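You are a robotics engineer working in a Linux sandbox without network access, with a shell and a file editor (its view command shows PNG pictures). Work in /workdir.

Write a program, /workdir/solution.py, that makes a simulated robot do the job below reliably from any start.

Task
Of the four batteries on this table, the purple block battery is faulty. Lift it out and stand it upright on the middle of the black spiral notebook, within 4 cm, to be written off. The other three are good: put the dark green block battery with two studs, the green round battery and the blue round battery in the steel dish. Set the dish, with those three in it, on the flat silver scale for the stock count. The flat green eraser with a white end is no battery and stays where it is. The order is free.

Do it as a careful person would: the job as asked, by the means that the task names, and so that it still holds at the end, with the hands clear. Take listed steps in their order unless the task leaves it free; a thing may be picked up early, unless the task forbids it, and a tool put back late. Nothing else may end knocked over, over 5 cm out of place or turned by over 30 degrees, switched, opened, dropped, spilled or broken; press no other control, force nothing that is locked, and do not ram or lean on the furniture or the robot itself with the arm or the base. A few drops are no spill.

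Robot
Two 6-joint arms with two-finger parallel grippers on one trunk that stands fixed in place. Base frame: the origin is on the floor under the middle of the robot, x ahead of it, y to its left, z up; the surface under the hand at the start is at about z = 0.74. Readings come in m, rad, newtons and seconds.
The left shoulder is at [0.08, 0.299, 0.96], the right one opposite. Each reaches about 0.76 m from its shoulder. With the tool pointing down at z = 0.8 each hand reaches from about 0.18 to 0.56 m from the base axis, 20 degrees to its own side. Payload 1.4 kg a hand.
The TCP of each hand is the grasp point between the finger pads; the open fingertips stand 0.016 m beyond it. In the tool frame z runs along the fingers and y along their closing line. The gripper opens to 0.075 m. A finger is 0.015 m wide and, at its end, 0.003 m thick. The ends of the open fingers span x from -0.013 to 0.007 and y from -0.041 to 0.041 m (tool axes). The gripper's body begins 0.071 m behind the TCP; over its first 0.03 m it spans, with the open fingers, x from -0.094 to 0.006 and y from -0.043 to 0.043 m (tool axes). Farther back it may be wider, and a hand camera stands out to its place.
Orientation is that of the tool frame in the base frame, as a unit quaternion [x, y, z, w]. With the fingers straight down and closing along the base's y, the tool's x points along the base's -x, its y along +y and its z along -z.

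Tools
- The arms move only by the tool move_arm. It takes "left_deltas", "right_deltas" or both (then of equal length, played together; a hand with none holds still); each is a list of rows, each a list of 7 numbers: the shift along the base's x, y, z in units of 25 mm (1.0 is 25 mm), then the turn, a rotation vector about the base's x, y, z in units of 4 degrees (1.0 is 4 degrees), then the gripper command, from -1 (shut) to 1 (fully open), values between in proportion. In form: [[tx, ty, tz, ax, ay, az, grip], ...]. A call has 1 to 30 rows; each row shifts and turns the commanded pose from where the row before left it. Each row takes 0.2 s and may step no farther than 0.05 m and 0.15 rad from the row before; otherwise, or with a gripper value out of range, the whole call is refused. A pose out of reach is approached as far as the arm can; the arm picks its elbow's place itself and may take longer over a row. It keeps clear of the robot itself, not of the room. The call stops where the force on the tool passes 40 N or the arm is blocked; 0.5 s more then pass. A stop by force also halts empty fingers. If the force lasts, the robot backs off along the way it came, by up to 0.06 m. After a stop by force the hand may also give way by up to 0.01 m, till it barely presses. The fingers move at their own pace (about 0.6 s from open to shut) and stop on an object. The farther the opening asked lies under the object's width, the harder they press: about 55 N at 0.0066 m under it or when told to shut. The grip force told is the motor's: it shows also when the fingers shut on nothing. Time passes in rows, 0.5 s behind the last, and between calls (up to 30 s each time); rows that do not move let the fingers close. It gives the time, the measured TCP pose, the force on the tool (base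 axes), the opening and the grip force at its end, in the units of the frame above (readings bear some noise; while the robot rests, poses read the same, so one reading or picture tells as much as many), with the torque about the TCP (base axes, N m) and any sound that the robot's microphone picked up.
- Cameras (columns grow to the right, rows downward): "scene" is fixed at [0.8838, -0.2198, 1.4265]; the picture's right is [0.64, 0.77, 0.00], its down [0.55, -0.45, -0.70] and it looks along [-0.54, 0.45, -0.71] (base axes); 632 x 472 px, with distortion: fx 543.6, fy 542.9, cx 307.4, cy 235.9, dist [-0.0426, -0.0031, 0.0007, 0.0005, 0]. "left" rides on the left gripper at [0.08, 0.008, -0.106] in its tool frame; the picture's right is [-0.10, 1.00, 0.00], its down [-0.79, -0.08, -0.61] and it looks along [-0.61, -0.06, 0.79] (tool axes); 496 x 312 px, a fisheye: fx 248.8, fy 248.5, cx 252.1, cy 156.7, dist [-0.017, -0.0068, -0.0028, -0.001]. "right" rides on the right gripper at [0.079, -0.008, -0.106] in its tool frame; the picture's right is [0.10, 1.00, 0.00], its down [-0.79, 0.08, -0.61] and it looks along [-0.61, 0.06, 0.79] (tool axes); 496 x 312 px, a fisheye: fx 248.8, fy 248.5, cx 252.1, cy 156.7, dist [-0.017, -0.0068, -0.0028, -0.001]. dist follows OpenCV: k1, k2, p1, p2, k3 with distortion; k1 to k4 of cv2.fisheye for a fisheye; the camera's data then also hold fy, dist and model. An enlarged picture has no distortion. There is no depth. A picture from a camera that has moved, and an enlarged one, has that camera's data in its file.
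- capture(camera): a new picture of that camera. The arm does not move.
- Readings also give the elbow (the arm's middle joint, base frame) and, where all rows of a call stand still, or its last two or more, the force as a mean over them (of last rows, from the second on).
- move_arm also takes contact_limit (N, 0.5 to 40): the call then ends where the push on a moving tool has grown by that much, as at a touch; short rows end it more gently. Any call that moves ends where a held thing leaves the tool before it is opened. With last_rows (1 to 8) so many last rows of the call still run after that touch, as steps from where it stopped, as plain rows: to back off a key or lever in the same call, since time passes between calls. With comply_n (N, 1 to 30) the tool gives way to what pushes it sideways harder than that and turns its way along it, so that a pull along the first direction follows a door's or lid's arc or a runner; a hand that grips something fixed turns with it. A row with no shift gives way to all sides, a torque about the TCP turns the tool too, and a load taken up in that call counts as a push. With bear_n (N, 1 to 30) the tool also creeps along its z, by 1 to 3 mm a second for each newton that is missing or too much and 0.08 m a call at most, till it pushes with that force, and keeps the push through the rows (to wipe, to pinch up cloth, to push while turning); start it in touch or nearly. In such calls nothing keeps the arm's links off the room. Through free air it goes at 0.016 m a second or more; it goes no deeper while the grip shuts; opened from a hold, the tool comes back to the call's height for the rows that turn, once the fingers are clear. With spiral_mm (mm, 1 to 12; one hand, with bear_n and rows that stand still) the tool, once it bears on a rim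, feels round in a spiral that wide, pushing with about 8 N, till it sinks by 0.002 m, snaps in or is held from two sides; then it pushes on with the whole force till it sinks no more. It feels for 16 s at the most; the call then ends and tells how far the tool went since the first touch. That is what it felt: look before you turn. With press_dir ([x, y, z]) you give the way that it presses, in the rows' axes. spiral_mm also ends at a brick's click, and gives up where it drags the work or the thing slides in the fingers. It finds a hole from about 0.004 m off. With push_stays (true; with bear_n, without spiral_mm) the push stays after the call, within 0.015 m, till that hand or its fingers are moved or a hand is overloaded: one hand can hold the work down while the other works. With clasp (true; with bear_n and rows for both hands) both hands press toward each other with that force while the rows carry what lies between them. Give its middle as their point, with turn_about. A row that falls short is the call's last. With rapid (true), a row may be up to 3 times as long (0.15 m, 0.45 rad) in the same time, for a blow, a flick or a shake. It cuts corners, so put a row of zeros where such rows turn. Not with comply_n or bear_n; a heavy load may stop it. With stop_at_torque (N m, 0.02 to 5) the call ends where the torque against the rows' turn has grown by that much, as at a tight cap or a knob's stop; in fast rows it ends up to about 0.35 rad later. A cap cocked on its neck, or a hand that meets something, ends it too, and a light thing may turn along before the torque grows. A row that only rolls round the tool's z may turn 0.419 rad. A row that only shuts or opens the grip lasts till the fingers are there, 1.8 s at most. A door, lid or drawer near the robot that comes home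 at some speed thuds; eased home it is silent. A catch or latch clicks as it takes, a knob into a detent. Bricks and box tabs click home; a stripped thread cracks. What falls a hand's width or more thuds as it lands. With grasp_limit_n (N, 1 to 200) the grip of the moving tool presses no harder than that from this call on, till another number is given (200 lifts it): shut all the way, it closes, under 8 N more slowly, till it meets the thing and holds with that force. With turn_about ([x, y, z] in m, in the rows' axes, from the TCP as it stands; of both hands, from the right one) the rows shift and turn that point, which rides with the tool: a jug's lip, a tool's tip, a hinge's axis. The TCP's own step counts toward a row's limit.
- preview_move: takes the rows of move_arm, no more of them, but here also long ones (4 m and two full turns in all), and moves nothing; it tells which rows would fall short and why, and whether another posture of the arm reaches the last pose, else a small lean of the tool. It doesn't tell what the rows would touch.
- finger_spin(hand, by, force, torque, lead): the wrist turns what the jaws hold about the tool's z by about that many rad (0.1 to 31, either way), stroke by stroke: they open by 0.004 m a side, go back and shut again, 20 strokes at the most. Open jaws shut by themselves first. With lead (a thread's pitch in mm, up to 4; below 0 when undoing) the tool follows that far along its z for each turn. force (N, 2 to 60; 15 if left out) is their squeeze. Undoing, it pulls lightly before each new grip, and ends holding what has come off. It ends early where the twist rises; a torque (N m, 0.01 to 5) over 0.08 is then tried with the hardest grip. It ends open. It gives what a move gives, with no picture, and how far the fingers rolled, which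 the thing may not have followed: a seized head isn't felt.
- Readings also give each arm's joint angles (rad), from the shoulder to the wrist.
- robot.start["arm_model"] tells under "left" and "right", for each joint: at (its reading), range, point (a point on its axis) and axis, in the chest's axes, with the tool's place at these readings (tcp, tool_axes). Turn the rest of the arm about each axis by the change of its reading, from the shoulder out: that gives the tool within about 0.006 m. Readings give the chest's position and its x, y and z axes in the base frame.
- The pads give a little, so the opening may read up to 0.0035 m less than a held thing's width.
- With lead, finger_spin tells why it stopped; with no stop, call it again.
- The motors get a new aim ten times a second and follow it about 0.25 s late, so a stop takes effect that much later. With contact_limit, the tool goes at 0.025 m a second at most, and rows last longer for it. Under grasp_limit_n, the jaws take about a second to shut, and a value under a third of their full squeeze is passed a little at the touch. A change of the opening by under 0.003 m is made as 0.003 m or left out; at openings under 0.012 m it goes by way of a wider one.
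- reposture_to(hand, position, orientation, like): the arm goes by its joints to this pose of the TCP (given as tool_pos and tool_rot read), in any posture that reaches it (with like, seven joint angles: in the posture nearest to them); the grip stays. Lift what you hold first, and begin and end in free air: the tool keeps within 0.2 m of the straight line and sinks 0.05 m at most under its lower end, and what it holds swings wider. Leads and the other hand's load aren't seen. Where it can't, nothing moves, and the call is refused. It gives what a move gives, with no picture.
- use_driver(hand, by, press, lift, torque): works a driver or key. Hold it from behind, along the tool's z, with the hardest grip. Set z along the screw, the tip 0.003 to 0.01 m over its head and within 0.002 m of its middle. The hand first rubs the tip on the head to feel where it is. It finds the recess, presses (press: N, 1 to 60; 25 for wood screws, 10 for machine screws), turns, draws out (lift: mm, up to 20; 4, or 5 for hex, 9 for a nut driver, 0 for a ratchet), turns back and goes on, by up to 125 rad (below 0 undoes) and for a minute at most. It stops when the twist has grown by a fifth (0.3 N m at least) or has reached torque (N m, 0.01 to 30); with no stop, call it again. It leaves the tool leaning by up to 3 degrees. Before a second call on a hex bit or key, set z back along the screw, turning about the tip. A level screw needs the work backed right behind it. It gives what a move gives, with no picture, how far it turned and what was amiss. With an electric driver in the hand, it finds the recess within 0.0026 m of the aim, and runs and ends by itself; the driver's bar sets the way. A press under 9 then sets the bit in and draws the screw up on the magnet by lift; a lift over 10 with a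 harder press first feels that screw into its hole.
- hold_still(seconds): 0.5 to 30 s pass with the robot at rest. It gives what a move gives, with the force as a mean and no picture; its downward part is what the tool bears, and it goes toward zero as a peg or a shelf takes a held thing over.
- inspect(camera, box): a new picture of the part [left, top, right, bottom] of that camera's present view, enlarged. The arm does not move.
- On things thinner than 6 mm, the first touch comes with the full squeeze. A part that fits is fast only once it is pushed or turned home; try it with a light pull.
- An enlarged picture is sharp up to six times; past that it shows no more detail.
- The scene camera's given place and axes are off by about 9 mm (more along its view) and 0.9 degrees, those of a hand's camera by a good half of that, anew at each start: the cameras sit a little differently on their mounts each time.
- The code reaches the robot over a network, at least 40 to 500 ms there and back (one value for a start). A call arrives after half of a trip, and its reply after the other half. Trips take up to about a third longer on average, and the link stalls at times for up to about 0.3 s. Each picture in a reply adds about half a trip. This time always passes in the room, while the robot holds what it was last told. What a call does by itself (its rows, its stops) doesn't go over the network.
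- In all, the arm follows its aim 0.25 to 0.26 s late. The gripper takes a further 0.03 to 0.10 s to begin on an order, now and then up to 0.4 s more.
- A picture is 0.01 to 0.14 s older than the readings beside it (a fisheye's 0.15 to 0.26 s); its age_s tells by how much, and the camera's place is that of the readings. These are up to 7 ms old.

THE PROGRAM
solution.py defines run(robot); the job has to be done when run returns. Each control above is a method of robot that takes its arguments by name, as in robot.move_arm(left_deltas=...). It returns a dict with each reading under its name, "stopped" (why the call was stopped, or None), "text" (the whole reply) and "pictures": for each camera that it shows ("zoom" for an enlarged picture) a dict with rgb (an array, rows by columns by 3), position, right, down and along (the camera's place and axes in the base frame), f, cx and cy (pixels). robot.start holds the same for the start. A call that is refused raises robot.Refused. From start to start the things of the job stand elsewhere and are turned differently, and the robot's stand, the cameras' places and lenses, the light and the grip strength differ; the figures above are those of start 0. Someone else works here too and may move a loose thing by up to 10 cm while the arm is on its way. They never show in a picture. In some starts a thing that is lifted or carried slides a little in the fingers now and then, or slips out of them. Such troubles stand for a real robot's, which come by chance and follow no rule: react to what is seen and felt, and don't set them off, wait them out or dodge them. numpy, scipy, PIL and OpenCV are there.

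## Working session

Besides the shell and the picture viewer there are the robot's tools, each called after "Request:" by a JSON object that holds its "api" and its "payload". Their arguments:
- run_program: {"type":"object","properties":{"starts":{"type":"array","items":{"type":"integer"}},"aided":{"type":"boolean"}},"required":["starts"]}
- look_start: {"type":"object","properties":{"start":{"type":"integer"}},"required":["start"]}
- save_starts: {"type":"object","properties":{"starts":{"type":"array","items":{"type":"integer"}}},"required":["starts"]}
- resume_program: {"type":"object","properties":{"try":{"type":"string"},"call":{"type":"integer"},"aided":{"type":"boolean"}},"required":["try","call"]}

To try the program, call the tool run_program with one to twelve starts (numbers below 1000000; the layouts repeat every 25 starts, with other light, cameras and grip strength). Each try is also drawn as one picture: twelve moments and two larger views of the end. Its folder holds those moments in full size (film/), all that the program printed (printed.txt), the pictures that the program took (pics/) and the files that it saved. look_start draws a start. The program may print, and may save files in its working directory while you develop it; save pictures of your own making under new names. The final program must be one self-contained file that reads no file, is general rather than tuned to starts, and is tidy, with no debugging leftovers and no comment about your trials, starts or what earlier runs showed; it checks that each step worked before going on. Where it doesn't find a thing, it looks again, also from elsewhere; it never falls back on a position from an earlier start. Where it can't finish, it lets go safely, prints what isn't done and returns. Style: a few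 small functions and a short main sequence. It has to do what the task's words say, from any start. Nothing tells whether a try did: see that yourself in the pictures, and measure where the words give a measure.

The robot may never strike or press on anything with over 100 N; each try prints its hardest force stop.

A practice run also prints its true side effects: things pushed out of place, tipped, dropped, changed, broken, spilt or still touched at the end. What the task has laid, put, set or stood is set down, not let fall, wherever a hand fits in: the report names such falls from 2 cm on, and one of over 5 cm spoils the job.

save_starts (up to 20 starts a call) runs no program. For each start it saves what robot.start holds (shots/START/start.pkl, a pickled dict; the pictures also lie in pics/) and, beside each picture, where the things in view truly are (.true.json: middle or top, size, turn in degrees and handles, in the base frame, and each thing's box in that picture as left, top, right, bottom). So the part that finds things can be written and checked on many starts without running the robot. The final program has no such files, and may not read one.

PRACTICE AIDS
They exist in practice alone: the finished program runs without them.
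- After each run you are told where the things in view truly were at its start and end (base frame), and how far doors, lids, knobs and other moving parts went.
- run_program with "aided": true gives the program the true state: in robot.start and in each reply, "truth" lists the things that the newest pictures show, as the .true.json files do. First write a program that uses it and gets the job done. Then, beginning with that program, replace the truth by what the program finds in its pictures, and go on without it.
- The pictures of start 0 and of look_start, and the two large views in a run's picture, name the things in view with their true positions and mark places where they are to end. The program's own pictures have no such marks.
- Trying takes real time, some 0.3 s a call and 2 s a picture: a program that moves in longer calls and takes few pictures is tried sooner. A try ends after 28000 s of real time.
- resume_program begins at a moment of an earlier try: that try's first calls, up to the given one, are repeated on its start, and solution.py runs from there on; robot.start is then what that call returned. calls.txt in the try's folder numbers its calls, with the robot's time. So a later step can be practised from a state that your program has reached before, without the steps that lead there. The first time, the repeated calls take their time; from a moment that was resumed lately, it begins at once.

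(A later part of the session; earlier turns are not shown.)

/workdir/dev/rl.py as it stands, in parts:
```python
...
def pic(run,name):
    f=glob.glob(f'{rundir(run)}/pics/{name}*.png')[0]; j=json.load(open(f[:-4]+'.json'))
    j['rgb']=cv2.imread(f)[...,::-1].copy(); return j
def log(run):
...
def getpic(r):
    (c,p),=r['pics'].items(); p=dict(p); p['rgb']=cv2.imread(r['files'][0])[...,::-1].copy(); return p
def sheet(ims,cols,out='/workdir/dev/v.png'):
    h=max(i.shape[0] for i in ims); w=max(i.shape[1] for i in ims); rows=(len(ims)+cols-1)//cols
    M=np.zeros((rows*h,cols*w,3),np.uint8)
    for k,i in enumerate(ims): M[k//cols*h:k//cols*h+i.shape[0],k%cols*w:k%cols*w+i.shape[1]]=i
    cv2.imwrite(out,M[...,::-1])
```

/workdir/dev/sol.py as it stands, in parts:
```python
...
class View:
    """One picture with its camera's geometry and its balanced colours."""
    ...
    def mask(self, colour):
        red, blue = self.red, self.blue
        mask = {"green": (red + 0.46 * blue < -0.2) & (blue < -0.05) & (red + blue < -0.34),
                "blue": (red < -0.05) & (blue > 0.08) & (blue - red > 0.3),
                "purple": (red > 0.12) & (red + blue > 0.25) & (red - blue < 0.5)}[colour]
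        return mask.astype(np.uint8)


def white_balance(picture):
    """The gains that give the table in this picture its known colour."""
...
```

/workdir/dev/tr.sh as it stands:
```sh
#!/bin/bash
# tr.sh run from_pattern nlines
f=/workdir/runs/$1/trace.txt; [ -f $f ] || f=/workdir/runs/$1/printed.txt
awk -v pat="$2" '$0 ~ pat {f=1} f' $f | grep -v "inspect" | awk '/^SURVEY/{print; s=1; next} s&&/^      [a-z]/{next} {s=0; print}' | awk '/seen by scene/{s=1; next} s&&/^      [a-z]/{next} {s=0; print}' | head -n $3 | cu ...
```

```bash
cd /workdir/dev; python3 -c "
from rl import *
L=log('008_start4')
print(L[62][2]['text'].split('chest axes')[1]); print(L[62][2].keys()); print(L[62][2]['right_joint angles'])
import re,collections
for run in sorted(glob.glob('/workdir/runs/008_*')):
    L=log(run.split('/')[-1]); c=collections.Counter()
    for i,(n,k,r) in enumerate(L):
        if n=='move_arm':
            t=r['text'].split('chest axes')[1].split('\n',1)[1:]
            if t and 'force on the tool changed' not in t[0]: c[re.sub(r'[-0-9.]+','N',t[0])[:200]]+=1
    print(run,c)
"; bash tr.sh 008_start16 "PLAN purple" 75 200 | grep -v TRUE
```

```text
: [[1.0, 0.0, 0.0], [0.0, 1.0, 0.0], [0.0, 0.0, 1.0]]
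dict_keys(['stopped', 'text', 'clock', 'left_tool_pos', 'left_tool_rot', 'left_force', 'left_wrist_torque', 'left_finger_gap', 'left_finger_force', 'left_joint angles', 'left_elbow', 'right_tool_pos', 'right_tool_rot', 'right_force', 'right_wrist_torque', 'right_finger_gap', 'right_finger_force', 'right_joint angles', 'right_elbow', 'right hand out of reach, approached as far as the arm can', "right joints allow a turn about the tool's z of", 'chest position', 'chest axes', 'truth'])
[0.199, 0.021, 0.0, 2.66, 0.061, 1.71, 0.318]
/workdir/runs/008_start0 Counter()
/workdir/runs/008_start12 Counter()
/workdir/runs/008_start16 Counter()
/workdir/runs/008_start19 Counter()
/workdir/runs/008_start3 Counter()
/workdir/runs/008_start4 Counter()
PLAN purple block battery left pos [ 0.2715 -0.0903  0.7737] z [ 0.  0. -1.] y [0.23 0.97 0.  ] gap 0.049 -> [0.3885 0.1589 0.787 ] z [ 0.  0. -1.] y [-0.87  0.5   0.  ] notebook cost 0.4 0.1s
  #9 l n=16 d=[ 349.  -149.4  -75.7] g=1.00 -> t=15.4 [0.385, 0.4073, 0.8686] F[-5.4, -0.6, -1.1] gap 0.0749  
  #10 l n=16 d=[-120.  -502.1  -22.5] g=1.00 -> t=19.2 [0.2685, -0.0905, 0.8459] F[-4.5, 8.9, -1.0] gap 0.0749  
  #11 capture {'camera': 'left'}
  seen by left
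      blue round battery [ 0.2588 -0.2174  0.7451] yaw -75 m 0.80
      green block battery [ 0.2445 -0.1579  0.7567] yaw 55 m 0.79
      purple block battery [ 0.2889 -0.0642  0.7485] yaw -12 m 0.74
  #14 l n=16 d=[135.4 474.9  48.6] g=1.00 -> t=23.8 [0.4031, 0.3831, 0.8875] F[4.1, 0.6, -0.8] gap 0.0749  
  #15 l n=16 d=[-364.6  174.7   45.5] g=1.00 -> t=27.6 [0.0414, 0.5598, 0.9353] F[0.0, 5.3, 1.3] gap 0.0749  
  #16 capture {'camera': 'scene'}
SURVEY offset {'left': array([0., 0., 0.]), 'right': array([0., 0., 0.])}
Setback: the purple block battery is 3 cm from where it was expected
  #22 capture {'camera': 'scene'}
SURVEY offset {'left': array([-0.0174, -0.0262,  0.0137]), 'right': array([-0.0174, -0.0262,  0.0137])}
PLAN purple block battery left pos [ 0.2719 -0.0907  0.7739] z [ 0.  0. -1.] y [0.21 0.98 0.  ] gap 0.049 -> [0.3886 0.1586 0.787 ] z [ 0.  0. -1.] y [-0.87  0.5   0.  ] notebook cost 0.4 0.1s
  #28 l n=16 d=[ 346.9 -152.4  -81.7] g=1.00 -> t=37.8 [0.3837, 0.4027, 0.8572] F[-5.6, -1.9, -0.5] gap 0.0749  
  #29 l n=15 d=[ -99.1 -472.   -23.6] g=1.00 -> t=41.4 [0.2884, -0.0673, 0.8361] F[-3.4, 6.2, 1.0] gap 0.0749  
  #30 capture {'camera': 'left'}
  seen by left
      green block battery [ 0.2249 -0.1861  0.7675] yaw 59 m 0.94
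      purple block battery [ 0.2701 -0.0955  0.7537] yaw -5 m 0.71
LINE UP purple block battery [ 0.2719 -0.0907  0.7624] yaw -5 m 0.71 offset [-0.0157 -0.0214  0.0225] mount [-0.0112 -0.002   0.0069]
PLAN purple block battery left pos [ 0.2719 -0.0907  0.7739] z [ 0.  0. -1.] y [0.08 1.   0.  ] gap 0.049 -> [0.3886 0.1586 0.787 ] z [ 0.  0. -1.] y [-0.87  0.5   0.  ] notebook cost 0.3 0.1s
  #33 l n=3 d=[-0.9 -2.   0. ] g=0.30 -> t=43.4 [0.2864, -0.0704, 0.832] F[-0.7, 0.8, 0.3] gap 0.0488  
  #34 l n=7 d=[  1.1   1.1 -34.5] g=0.30 12-> t=45.4 [0.2885, -0.0699, 0.8036] F[0.0, -1.0, 1.7] gap 0.0488  
  #35 l n=2 d=[-1.   0.6 -6.1] g=0.30 12-> t=46.4 [0.2862, -0.0681, 0.7959] F[-4.0, 4.5, 1.7] gap 0.0488  
  #36 capture {'camera': 'left'}
CLOSE purple block battery [ 0.2719 -0.0907  0.7624] yaw 5 m 0.62 offset [-0.0227 -0.0205  0.0243]
  #38 l n=4 d=[ 8.4 -2.1  0. ] g=0.30 -> t=48.1 [0.2935, -0.0715, 0.7934] F[1.8, -2.1, -0.7] gap 0.0488  
  #39 l n=9 d=[  1.1   1.3 -43.8] g=0.30 12-> t=50.5 [0.2964, -0.072, 0.7587] F[-0.3, -0.2, 3.6] gap 0.0488  
  #40 l n=2 d=[-1.8  1.8 -9.1] g=0.30 12-> t=51.5 [0.2964, -0.0718, 0.7584] F[0.0, -0.7, 6.6] gap 0.0488  
  #41 l n=2 d=[0. 0. 0.] g=-1.00 -> t=52.9 [0.2922, -0.0647, 0.7574] F[-2.7, 3.6, 7.4] gap 0.0000  
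  #42 l n=2 d=[0. 0. 0.] g=-0.07 -> t=54.1 [0.2958, -0.0796, 0.7581] F[-1.7, 1.5, 5.8] gap 0.0350  
  #43 l n=2 d=[ 0. -0. 25.] g=-0.07 -> t=55.1 [0.2924, -0.0692, 0.7593] F[2.1, -3.2, -1.6] gap 0.0350  
  #44 l n=3 d=[  3.4 -10.4  30. ] g=-0.07 -> t=56.3 [0.2948, -0.0725, 0.7843] F[4.0, -6.2, -1.4] gap 0.0350  
  #45 l n=3 d=[ 1.  -7.1 41.4] g=-0.07 -> t=57.5 [0.2975, -0.0819, 0.8266] F[-2.6, 4.2, -1.6] gap 0.0350  
Setback: the fingers did not close on the purple block battery
  #46 l n=16 d=[106.9 479.   58.5] g=-0.07 -> t=61.7 [0.4042, 0.3958, 0.8897] F[-1.9, -0.4, -1.1] gap 0.0350  
  #47 l n=16 d=[-365.   162.    54.9] g=-0.07 -> t=65.5 [0.042, 0.5569, 0.948] F[0.5, 4.4, 1.9] gap 0.0350  
  #48 capture {'camera': 'scene'}
SURVEY offset {'left': array([-0.0227, -0.0205,  0.0243]), 'right': array([-0.0227, -0.0205,  0.0243])}
NO PLAN purple block battery
PLAN blue round battery right pos [ 0.2609 -0.2484  0.7589] z [-0.06  0.2  -0.98] y [-0.95 -0.3   0.  ] gap 0.027 -> [ 0.4112 -0.1051  0.7731] z [ 0.2   0.06 -0.98] y [-0.3   0.95  0.  ] dish cost 3.8
  #54 r n=29 d=[ 245.8  333.2 -123.9] g=1.00 -> t=76.0 [0.2881, -0.2267, 0.819] F[3.0, -0.4, -0.5] gap 0.0749  
  #55 capture {'camera': 'right'}
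  seen by right
      eraser [ 0.1936 -0.2813  0.7632] yaw 90 m 0.98
      green block battery [ 0.1735 -0.2685  0.7318] yaw 1 m 0.86 LYING z=[ 0. -1.  0.]
      blue round battery [ 0.2261 -0.2337  0.748 ] yaw 107 m 0.80
  #59 r n=29 d=[-248.8 -332.6  121. ] g=1.00 -> t=83.4 [0.0371, -0.5569, 0.9389] F[0.8, 5.0, -1.6] gap 0.0749  
  #60 capture {'camera': 'scene'}
SURVEY offset {'left': array([-0.0227, -0.0205,  0.0243]), 'right': array([-0.0227, -0.0205,  0.0243])}
Setback: the blue round battery is 4 cm from where it was expected
  #66 capture {'camera': 'scene'}
SURVEY offset {'left': array([-0.0227, -0.0205,  0.0243]), 'right': array([ 0.0115, -0.0336,  0.0232])}
PLAN purple block battery right pos [ 0.2461 -0.0886  0.7595] z [-0.36  0.19 -0.91] y [-0.48 -0.88  0.  ] gap 0.049 -> [0.3099 0.0047 0.7595] z [-0.01  0.41 -0.91] y [-1.   -0.03  0.  ] None cost 6.7 
  #72 r n=18 d=[280.5 150.5 -92.6] g=1.00 -> t=95.5 [0.3189, -0.409, 0.8492] F[-3.0, 0.5, 1.3] gap 0.0749  
  #73 r n=18 d=[-83.  351.4 -24.2] g=1.00 -> t=99.7 [0.2351, -0.0575, 0.8226] F[-2.8, -4.5, -0.7] gap 0.0749  
  #74 capture {'camera': 'right'}
  seen by right
      purple block battery [ 0.255  -0.0958  0.7726] yaw 150 m 0.84
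      green block battery [ 0.2372 -0.1914  0.7716] yaw 67 m 0.67
LINE UP purple block battery [ 0.2503 -0.0909  0.7528] yaw 150 m 0.84 offset [ 0.0068 -0.0287  0.0034] mount [ 0.0045  0.0005 -0.0027]
PLAN purple block battery right pos [ 0.2543 -0.0932  0.7655] z [-0.49  0.29 -0.82] y [-0.51 -0.86  0.  ] gap 0.049 -> [0.3861 0.1547 0.7881] z [ 0.29  0.5  -0.82] y [-0.87  0.5   0.  ] notebook cost 
```

```bash
cd /workdir/dev; cat > t_show.py <<'E'
"""t_show.py run call call ...: pictures with colour masks."""
from rl import *
run=sys.argv[1]; L=log(run); ims=[]
gains={c:S.white_balance(pic(run,'000_'+c)) for c in('scene','left','right')}; print(gains)
for i in map(int,sys.argv[2:]):
    n,k,r=L[i-1]; p=getpic(r); v=S.View(p,gains[k['camera']]); im=p['rgb'].copy()
    for c,col in(('green',(255,0,0)),('blue',(255,255,0)),('purple',(0,255,0))):
        cv2.drawContours(im,cv2.findContours(v.mask(c),cv2.RETR_LIST,cv2.CHAIN_APPROX_NONE)[0],-1,col,1)
    cv2.putText(im,str(i),(3,15),0,.5,(255,0,0),1); ims.append(im)
sheet(ims,3)
E
python3 t_show.py 008_start16 30 31 32 36 37 11; grep -A1 "#30 cap\|#36 cap\|#48 cap" ../runs/008_start16/printed.txt | cut -c1-260
```

```text
{'scene': array([0.9205, 0.8679, 0.8077]), 'left': array([0.9283, 0.8762, 0.8235]), 'right': array([1.0046, 0.934 , 0.8571])}
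  #30 capture {'camera': 'left'}
      TRUE purple [0.269, -0.078, 0.764] t0; notebook [0.389, 0.17, 0.746] t0; green [0.238, -0.17, 0.764] t0; steel [0.401, -0.066, 0.761] t0; aa [0.224, 0.037, 0.747] t0; aa [0.258, -0.239, 0.747] t0; eraser [0.217, -0.28, 0.746] t0; bench [0.397, -0.26, 0.7
--
  #36 capture {'camera': 'left'}
      TRUE purple [0.269, -0.078, 0.764] t0; notebook [0.389, 0.17, 0.746] t0; green [0.238, -0.17, 0.764] t0; steel [0.401, -0.066, 0.761] t0; aa [0.224, 0.037, 0.747] t0; aa [0.258, -0.239, 0.747] t0; eraser [0.217, -0.28, 0.746] t0; bench [0.397, -0.26, 0.7
--
  #48 capture {'camera': 'scene'}
      TRUE purple [0.257, -0.081, 0.764] t0; notebook [0.389, 0.17, 0.746] t0; green [0.238, -0.17, 0.764] t0; steel [0.404, -0.065, 0.761] t0; aa [0.224, 0.037, 0.747] t0; aa [0.258, -0.239, 0.747] t0; eraser [0.217, -0.28, 0.746] t0
```

View /workdir/dev/v.png

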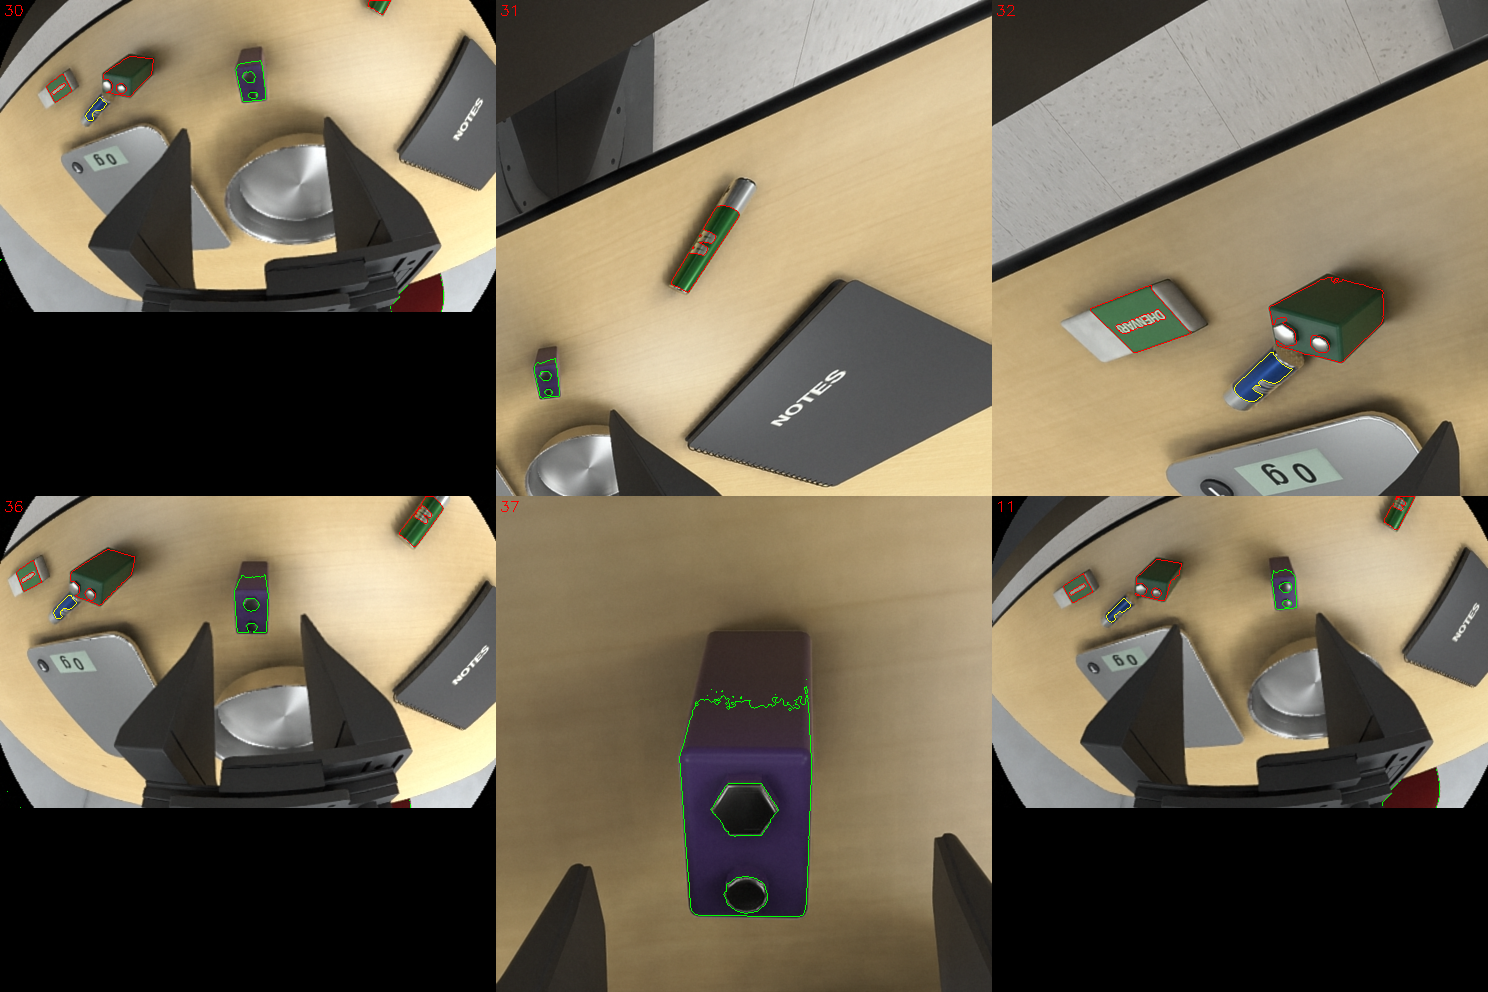

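```bash
cd /workdir/dev; bash tr.sh 008_start16 "PLAN green round" 9 200 | grep -v TRUE; grep -n -A3 "PLAN green round" ../runs/008_start16/printed.txt | grep "capture" | head -3;  bash tr.sh 008_start3 "PLAN blue" 400 210 | grep -v "TRUE\|  #\|seen by\|^      " | head -70
```

```text
PLAN green round battery left pos [0.2326 0.0191 0.7594] z [-0.21  0.15 -0.97] y [0.59 0.81 0.  ] gap 0.046 -> [ 0.3832 -0.0629  0.7733] z [-0.15 -0.21 -0.97] y [-0.81  0.59  0.  ] dish cost 3.0 0.1s
  #149 l n=23 d=[ 213.5 -516.3 -127.2] g=1.00 -> t=215.3 [0.2562, 0.0404, 0.8212] F[0.7, -0.2, 0.5] gap 0.0749  
  #150 capture {'camera': 'left'}
  seen by left
      green block battery [0.2116 0.0213 0.7388] yaw 141 m 0.82 LYING z=[-0.8  0.6  0. ]
Setback: the left hand's camera does not show the green round battery
  #152 l n=23 d=[-216.9  518.7  118.8] g=1.00 -> t=221.0 [0.039, 0.5591, 0.9376] F[0.4, -0.4, 1.2] gap 0.0749  
  #153 capture {'camera': 'scene'}
334-  #150 capture {'camera': 'left'}
365-  #160 capture {'camera': 'left'}
396-  #170 capture {'camera': 'left'}
PLAN blue round battery right pos [ 0.3505 -0.2221  0.7591] z [ 0.08  0.19 -0.98] y [-0.93  0.38  0.  ] gap 0.046 -> [ 0.4614 -0.0939  0.7731] z [ 0.03  0.21 -0.98] y [-0.99  0.13  0.  ] dish cost 0.8 0.2s
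LINE UP blue round battery [ 0.3511 -0.2205  0.7471] yaw 67 m 0.86 offset [-0.023   0.0154  0.0126] mount [-0.0049  0.0007 -0.0007]
PLAN blue round battery right pos [ 0.3505 -0.222   0.7591] z [ 0.08  0.19 -0.98] y [-0.92  0.39  0.  ] gap 0.046 -> [ 0.4682 -0.1103  0.7731] z [ 0.16 -0.13 -0.98] y [0.61 0.79 0.  ] dish cost 0.8 0.1s
CLOSE blue round battery [ 0.3511 -0.2205  0.7471] yaw 67 m 0.83 offset [-0.0215  0.0124  0.0128]
CLOSE blue round battery [ 0.3511 -0.2205  0.7471] yaw 67 m 0.86 offset [-0.0207  0.0205  0.0026]
GRIPPED blue round battery err [0.0061 0.0004 0.0007]
AIM dish [ 0.4876 -0.0903  0.761 ] yaw 0 m 0.59 was [ 0.4886 -0.0922  0.761 ] -> blue round battery [ 0.4741 -0.1137  0.7611] yaw -23 m 0.68
SET DOWN miss 0.0008 xy [0.0021 0.0011 0.0008]
SURVEY offset {'left': array([-0.0207,  0.0205,  0.0026]), 'right': array([-0.0207,  0.0205,  0.0026])}
PLAN green round battery right pos [ 0.335  -0.0195  0.7593] z [-0.12  0.17 -0.98] y [-0.82 -0.57  0.  ] gap 0.046 -> [ 0.4803 -0.0667  0.7731] z [ 0.2   0.07 -0.98] y [-0.34  0.94  0.  ] dish cost 0.8 0.2s
LINE UP green round battery [ 0.334  -0.0181  0.7473] yaw 124 m 0.95 offset [-0.0156  0.0206  0.0017] mount [-0.0045  0.0012 -0.0011]
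PLAN green round battery right pos [ 0.3349 -0.0195  0.7593] z [-0.12  0.17 -0.98] y [-0.83 -0.56  0.  ] gap 0.046 -> [ 0.4803 -0.0667  0.7731] z [ 0.2   0.07 -0.98] y [-0.33  0.94  0.  ] dish cost 0.7 0.1s
CLOSE green round battery [ 0.334  -0.0181  0.7473] yaw 124 m 0.97 offset [-0.0132  0.0202  0.0004]
GRIPPED green round battery err [0.0036 0.0031 0.    ]
AIM dish [ 0.4934 -0.0895  0.761 ] yaw 0 m 0.55 was [ 0.4889 -0.0922  0.761 ] -> green round battery [ 0.4864 -0.0634  0.7611] yaw 19 m 0.71
SET DOWN miss -0.0011 xy [ 0.0017  0.0015 -0.0011]
SURVEY offset {'left': array([-0.0132,  0.0202,  0.0004]), 'right': array([-0.0132,  0.0202,  0.0004])}
PLAN green block battery right pos [ 0.2703 -0.1615  0.774 ] z [ 0.  0. -1.] y [-0.97 -0.26  0.  ] gap 0.058 -> [ 0.4985 -0.0922  0.788 ] z [ 0.  0. -1.] y [0.97 0.26 0.  ] dish cost 3.4 0.2s
LINE UP green block battery [ 0.2703 -0.1615  0.7625] yaw 19 m 0.99 offset [-0.0197  0.0213  0.0019] mount [-0.0045  0.0009 -0.0008]
PLAN green block battery right pos [ 0.2709 -0.1631  0.7751] z [-0.07  0.2  -0.98] y [-0.95 -0.32  0.  ] gap 0.058 -> [ 0.488  -0.0906  0.7891] z [ 0.07 -0.2  -0.98] y [0.95 0.32 0.  ] dish cost 3.8 0.1s
CLOSE green block battery [ 0.2703 -0.1615  0.7625] yaw 18 m 1.00 offset [-0.019   0.0227  0.0018]
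GRIPPED green block battery err [-0.0017 -0.0008  0.    ]
AIM dish [ 0.4911 -0.0899  0.761 ] yaw 0 m 0.56 was [ 0.4885 -0.0922  0.761 ] -> green block battery [ 0.4911 -0.0899  0.7765] yaw -161 m 3.09
SET DOWN miss 0.0027 xy [0.0026 0.0003 0.0027]
SURVEY offset {'left': array([-0.019 ,  0.0227,  0.0018]), 'right': array([-0.019 ,  0.0227,  0.0018])}
PLAN dish right pos [ 0.4454 -0.0357  0.777 ] z [ 0.31 -0.07 -0.95] y [-0.57  0.78 -0.24] gap 0.035 -> [ 0.473  -0.2902  0.795 ] z [ 0.32  0.01 -0.95] y [-0.75  0.61 -0.24] scale cost 0.8 0.5s
LINE UP dish [ 0.4884 -0.092   0.761 ] yaw 0 m 0.60 offset [-0.019   0.0165 -0.0033] mount [-0.0047 -0.0001 -0.0001]
PLAN dish right pos [ 0.4454 -0.0357  0.777 ] z [ 0.31 -0.07 -0.95] y [-0.57  0.78 -0.24] gap 0.035 -> [ 0.473  -0.2902  0.795 ] z [ 0.32  0.01 -0.95] y [-0.75  0.61 -0.24] scale cost 0.8 0.3s
LINE UP dish [ 0.4884 -0.092   0.761 ] yaw 0 m 0.57 offset [-0.017   0.0146 -0.0025] mount [-0.0047 -0.0001 -0.0001]
GRIPPED dish err [-0.0016 -0.0088  0.0018]
AIM scale [ 0.5111 -0.3332  0.749 ] yaw -1 m 0.65 was [ 0.5111 -0.3332  0.749 ] -> dish [ 0.5291 -0.3334  0.779 ] yaw 15 m 0.20
SET DOWN miss 0.0088 xy [ 0.0009 -0.0013  0.0088]
SURVEY offset {'left': array([-0.017 ,  0.0146, -0.0025]), 'right': array([-0.017 ,  0.0146, -0.0025])}
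PLAN blue round battery right pos [ 0.5247 -0.3698  0.7772] z [ 0.03  0.21 -0.98] y [-0.99  0.16  0.  ] gap 0.075 -> [ 0.4636 -0.3367  0.7911] z [ 0.12 -0.17 -0.98] y [0.81 0.59 0.  ] dish cost 8.2 0.1s
LINE UP blue round battery [ 0.5249 -0.3682  0.7652] yaw -10 m 0.84 offset [-0.0238  0.0173 -0.0049] mount [-0.0045  0.0012 -0.0006]
PLAN blue round battery right pos [ 0.5247 -0.3698  0.7772] z [ 0.03  0.2  -0.98] y [-0.99  0.17  0.  ] gap 0.075 -> [ 0.4636 -0.3367  0.7911] z [ 0.12 -0.17 -0.98] y [0.82 0.58 0.  ] dish cost 8.5 0.1s
CLOSE blue round battery [ 0.5249 -0.3682  0.7652] yaw -7 m 0.85 offset [-0.0207  0.0111 -0.0041]
GRIPPED blue round battery err [ 0.003  -0.0001  0.0083]
AIM dish [ 0.5312 -0.3324  0.779 ] yaw 0 m 0.53 was [ 0.455  -0.3216  0.779 ] -> blue round battery [ 0.5312 -0.3594  0.7791] yaw -175 m 2.78
SET DOWN miss 0.0108 xy [0.0015 0.0016 0.0108]
SURVEY offset {'left': array([-0.0207,  0.0111, -0.0041]), 'right': array([-0.0207,  0.0111, -0.0041])}
NO PLAN green block battery
PLAN dish right pos [ 0.4918 -0.2661  0.795 ] z [ 0.03 -0.31 -0.95] y [ 0.57  0.78 -0.24] gap 0.035 -> [ 0.4624 -0.3099  0.795 ] z [ 0.3   0.11 -0.95] y [-0.91  0.35 -0.24] scale cost 0.9 0.5s
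SURVEY offset {'left': array([-0.0207,  0.0111, -0.0041]), 'right': array([-0.0207,  0.0111, -0.0041])}
Setback: the dish is 4 cm from where it was expected
```

```bash
cd /workdir; ls; ls src dev runs 2>/dev/null; wc -l src/*.py; cat dev/build.sh; cat dev/hook.py
```

```text
dev
pics
runs
shots
solution.py
src
start0
dev:
beam.py
build.sh
camerr.py
colours.py
common.py
ed.py
exphead.py
hook.py
keep_debug.py
meas.py
meas2.py
park.py
rl.py
sheet.py
sheet0.png
sheet1.png
sheet2.png
sheet2.py
sheeth.png
sol.py
src_v1
t_big.py
t_plan.py
t_pnp.py
t_show.py
t_zoom.py
tr.sh
v.png

runs:
003_start0
004_start8
005_start0
006_start0
006_start2
006_start3
007_start0
008_start0
008_start12
008_start16
008_start19
008_start3
008_start4

src:
a_things.py
b_seeing.py
c_planning.py
d_arms.py
e_finding.py
f_job.py
  114 src/a_things.py
  209 src/b_seeing.py
  215 src/c_planning.py
  105 src/d_arms.py
   94 src/e_finding.py
  239 src/f_job.py
  976 total
#!/bin/bash
cd /workdir; cat src/[a-z]_*.py > dev/sol.py
if [ "$1" = debug ]; then cat dev/sol.py dev/hook.py > solution.py; elif [ "$1" = final ]; then cp dev/sol.py solution.py; fi


# ================================================================ development hook
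import pickle, time, traceback
_run, LOG = run, []
np.set_printoptions(precision=4, suppress=True, linewidth=200)


def _desc(t):
    tilt = '' if abs(t.rot[2, 2]) > .9 else ' LYING z=%s' % t.rot[:, 2].round(1)
    return '%s %s yaw %.0f m %.2f%s' % (t.name, t.pos.round(4), np.degrees(np.arctan2(t.rot[1, 0], t.rot[0, 0])), t.match, tilt)


class _Spy:
    def __init__(s, robot):
        s.r, s.start, s.Refused, s.n = robot, robot.start, robot.Refused, 0

    def __getattr__(s, name):
        def call(**k):
            r = getattr(s.r, name)(**k); s.n += 1
            LOG.append((name, k, {a: b for a, b in r.items() if a != 'pictures'}, {c: {a: b for a, b in p.items() if a != 'rgb'} for c, p in (r.get('pictures') or {}).items()}))
            if name == 'move_arm':
                h = 'left' if 'left_deltas' in k else 'right'; d = np.array(k[h + '_deltas'])
                print('  #%d %s n=%d d=%s g=%.2f %s-> t=%.1f %s F%s gap %.4f %s %s' % (s.n, h[0], len(d), (d[:, :3].sum(0) * 25).round(1), d[-1, 6], k.get('contact_limit', 'B' * ('bear_n' in k)), r['clock'], r[h + '_tool_pos'], r[h + '_force'], r[h + '_finger_gap'], (r['stopped'] or '').replace('the force on the tool changed by as much as was asked; the commanded pose now lies on the row\'s line, as far along as the tool got', 'limit'), 'OUT OF REACH' if 'out of reach' in r['text'] else ''))
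            else:
                print('  #%d %s %s' % (s.n, name, k))
                if name == 'capture' and 'truth' in r:
                    print('      TRUE', '; '.join('%s %s t%s' % (t['name'].split()[0], t['centre'], t.get('tilt')) for t in r['truth'] if 'size' in t and 'centre' in t))
            return r
        return call


def _wrap(cls, name, after):
    f = getattr(cls, name)
    def g(self, *a, **k):
        r = f(self, *a, **k); after(self, r, *a); return r
    setattr(cls, name, g)


def _show(title, things):
    print(title); [print('     ', _desc(t)) for t in things.values()]


_wrap(Bench, 'survey', lambda b, r: _show('SURVEY offset %s' % b.arms.offset, b.things))
_wrap(Bench, 'line_up', lambda b, r, h, n: print('LINE UP', _desc(b.things[n]), 'offset', b.arms.offset[h], 'mount', b.eyes.mount[h]))
_wrap(Bench, 'look_closely', lambda b, r, h, n: print('CLOSE', _desc(b.things[n]), 'offset', b.arms.offset[h]))
_wrap(Bench, 'aim', lambda b, r, g: print('AIM', _desc(b.things[g.name]), 'was', g.pos, '->', _desc(r)))
_wrap(Bench, 'set_down', lambda b, r, s: print('SET DOWN miss %.4f' % r, 'xy', b.arms.pose(b.held[1].hand)[0] - b.held[1].at(s.pos, s.rot)[0]))
_wrap(Bench, 'grip', lambda b, r, n, h: print('GRIPPED', n, 'err', b.arms.pose(h.hand)[0] - h.at(b.things[n].pos, b.things[n].rot)[0]))
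_wrap(Eyes, 'small_things', lambda e, r, c, *a: _show('  seen by ' + c, r))
_choose = choose


def choose(arms, things, name, hands=HANDS):
    t0 = time.process_time(); plan = _choose(arms, things, name, hands); t = things[name]
    if plan is None:
        print('NO PLAN', name); return None
    hold, spot, goal = plan
    pos, rot = hold.at(t.pos, t.rot); p2, r2 = hold.at(spot.pos, spot.rot)
    print('PLAN', name, hold.hand, 'pos', pos, 'z', rot[:, 2].round(2), 'y', rot[:, 1].round(2), 'gap %.3f' % hold.gap, '->', p2, 'z', r2[:, 2].round(2), 'y', r2[:, 1].round(2), goal and goal.name, 'cost %.1f' % spot.match, '%.1fs' % (time.process_time() - t0))
    return plan


def run(robot):
    t0 = time.time()
    try:
        _run(_Spy(robot))
    except Exception:
        print(traceback.format_exc())
    print('real time %.0f s, cpu %.0f s' % (time.time() - t0, time.process_time()))
    pickle.dump(LOG, open('log.pkl', 'wb'))
```

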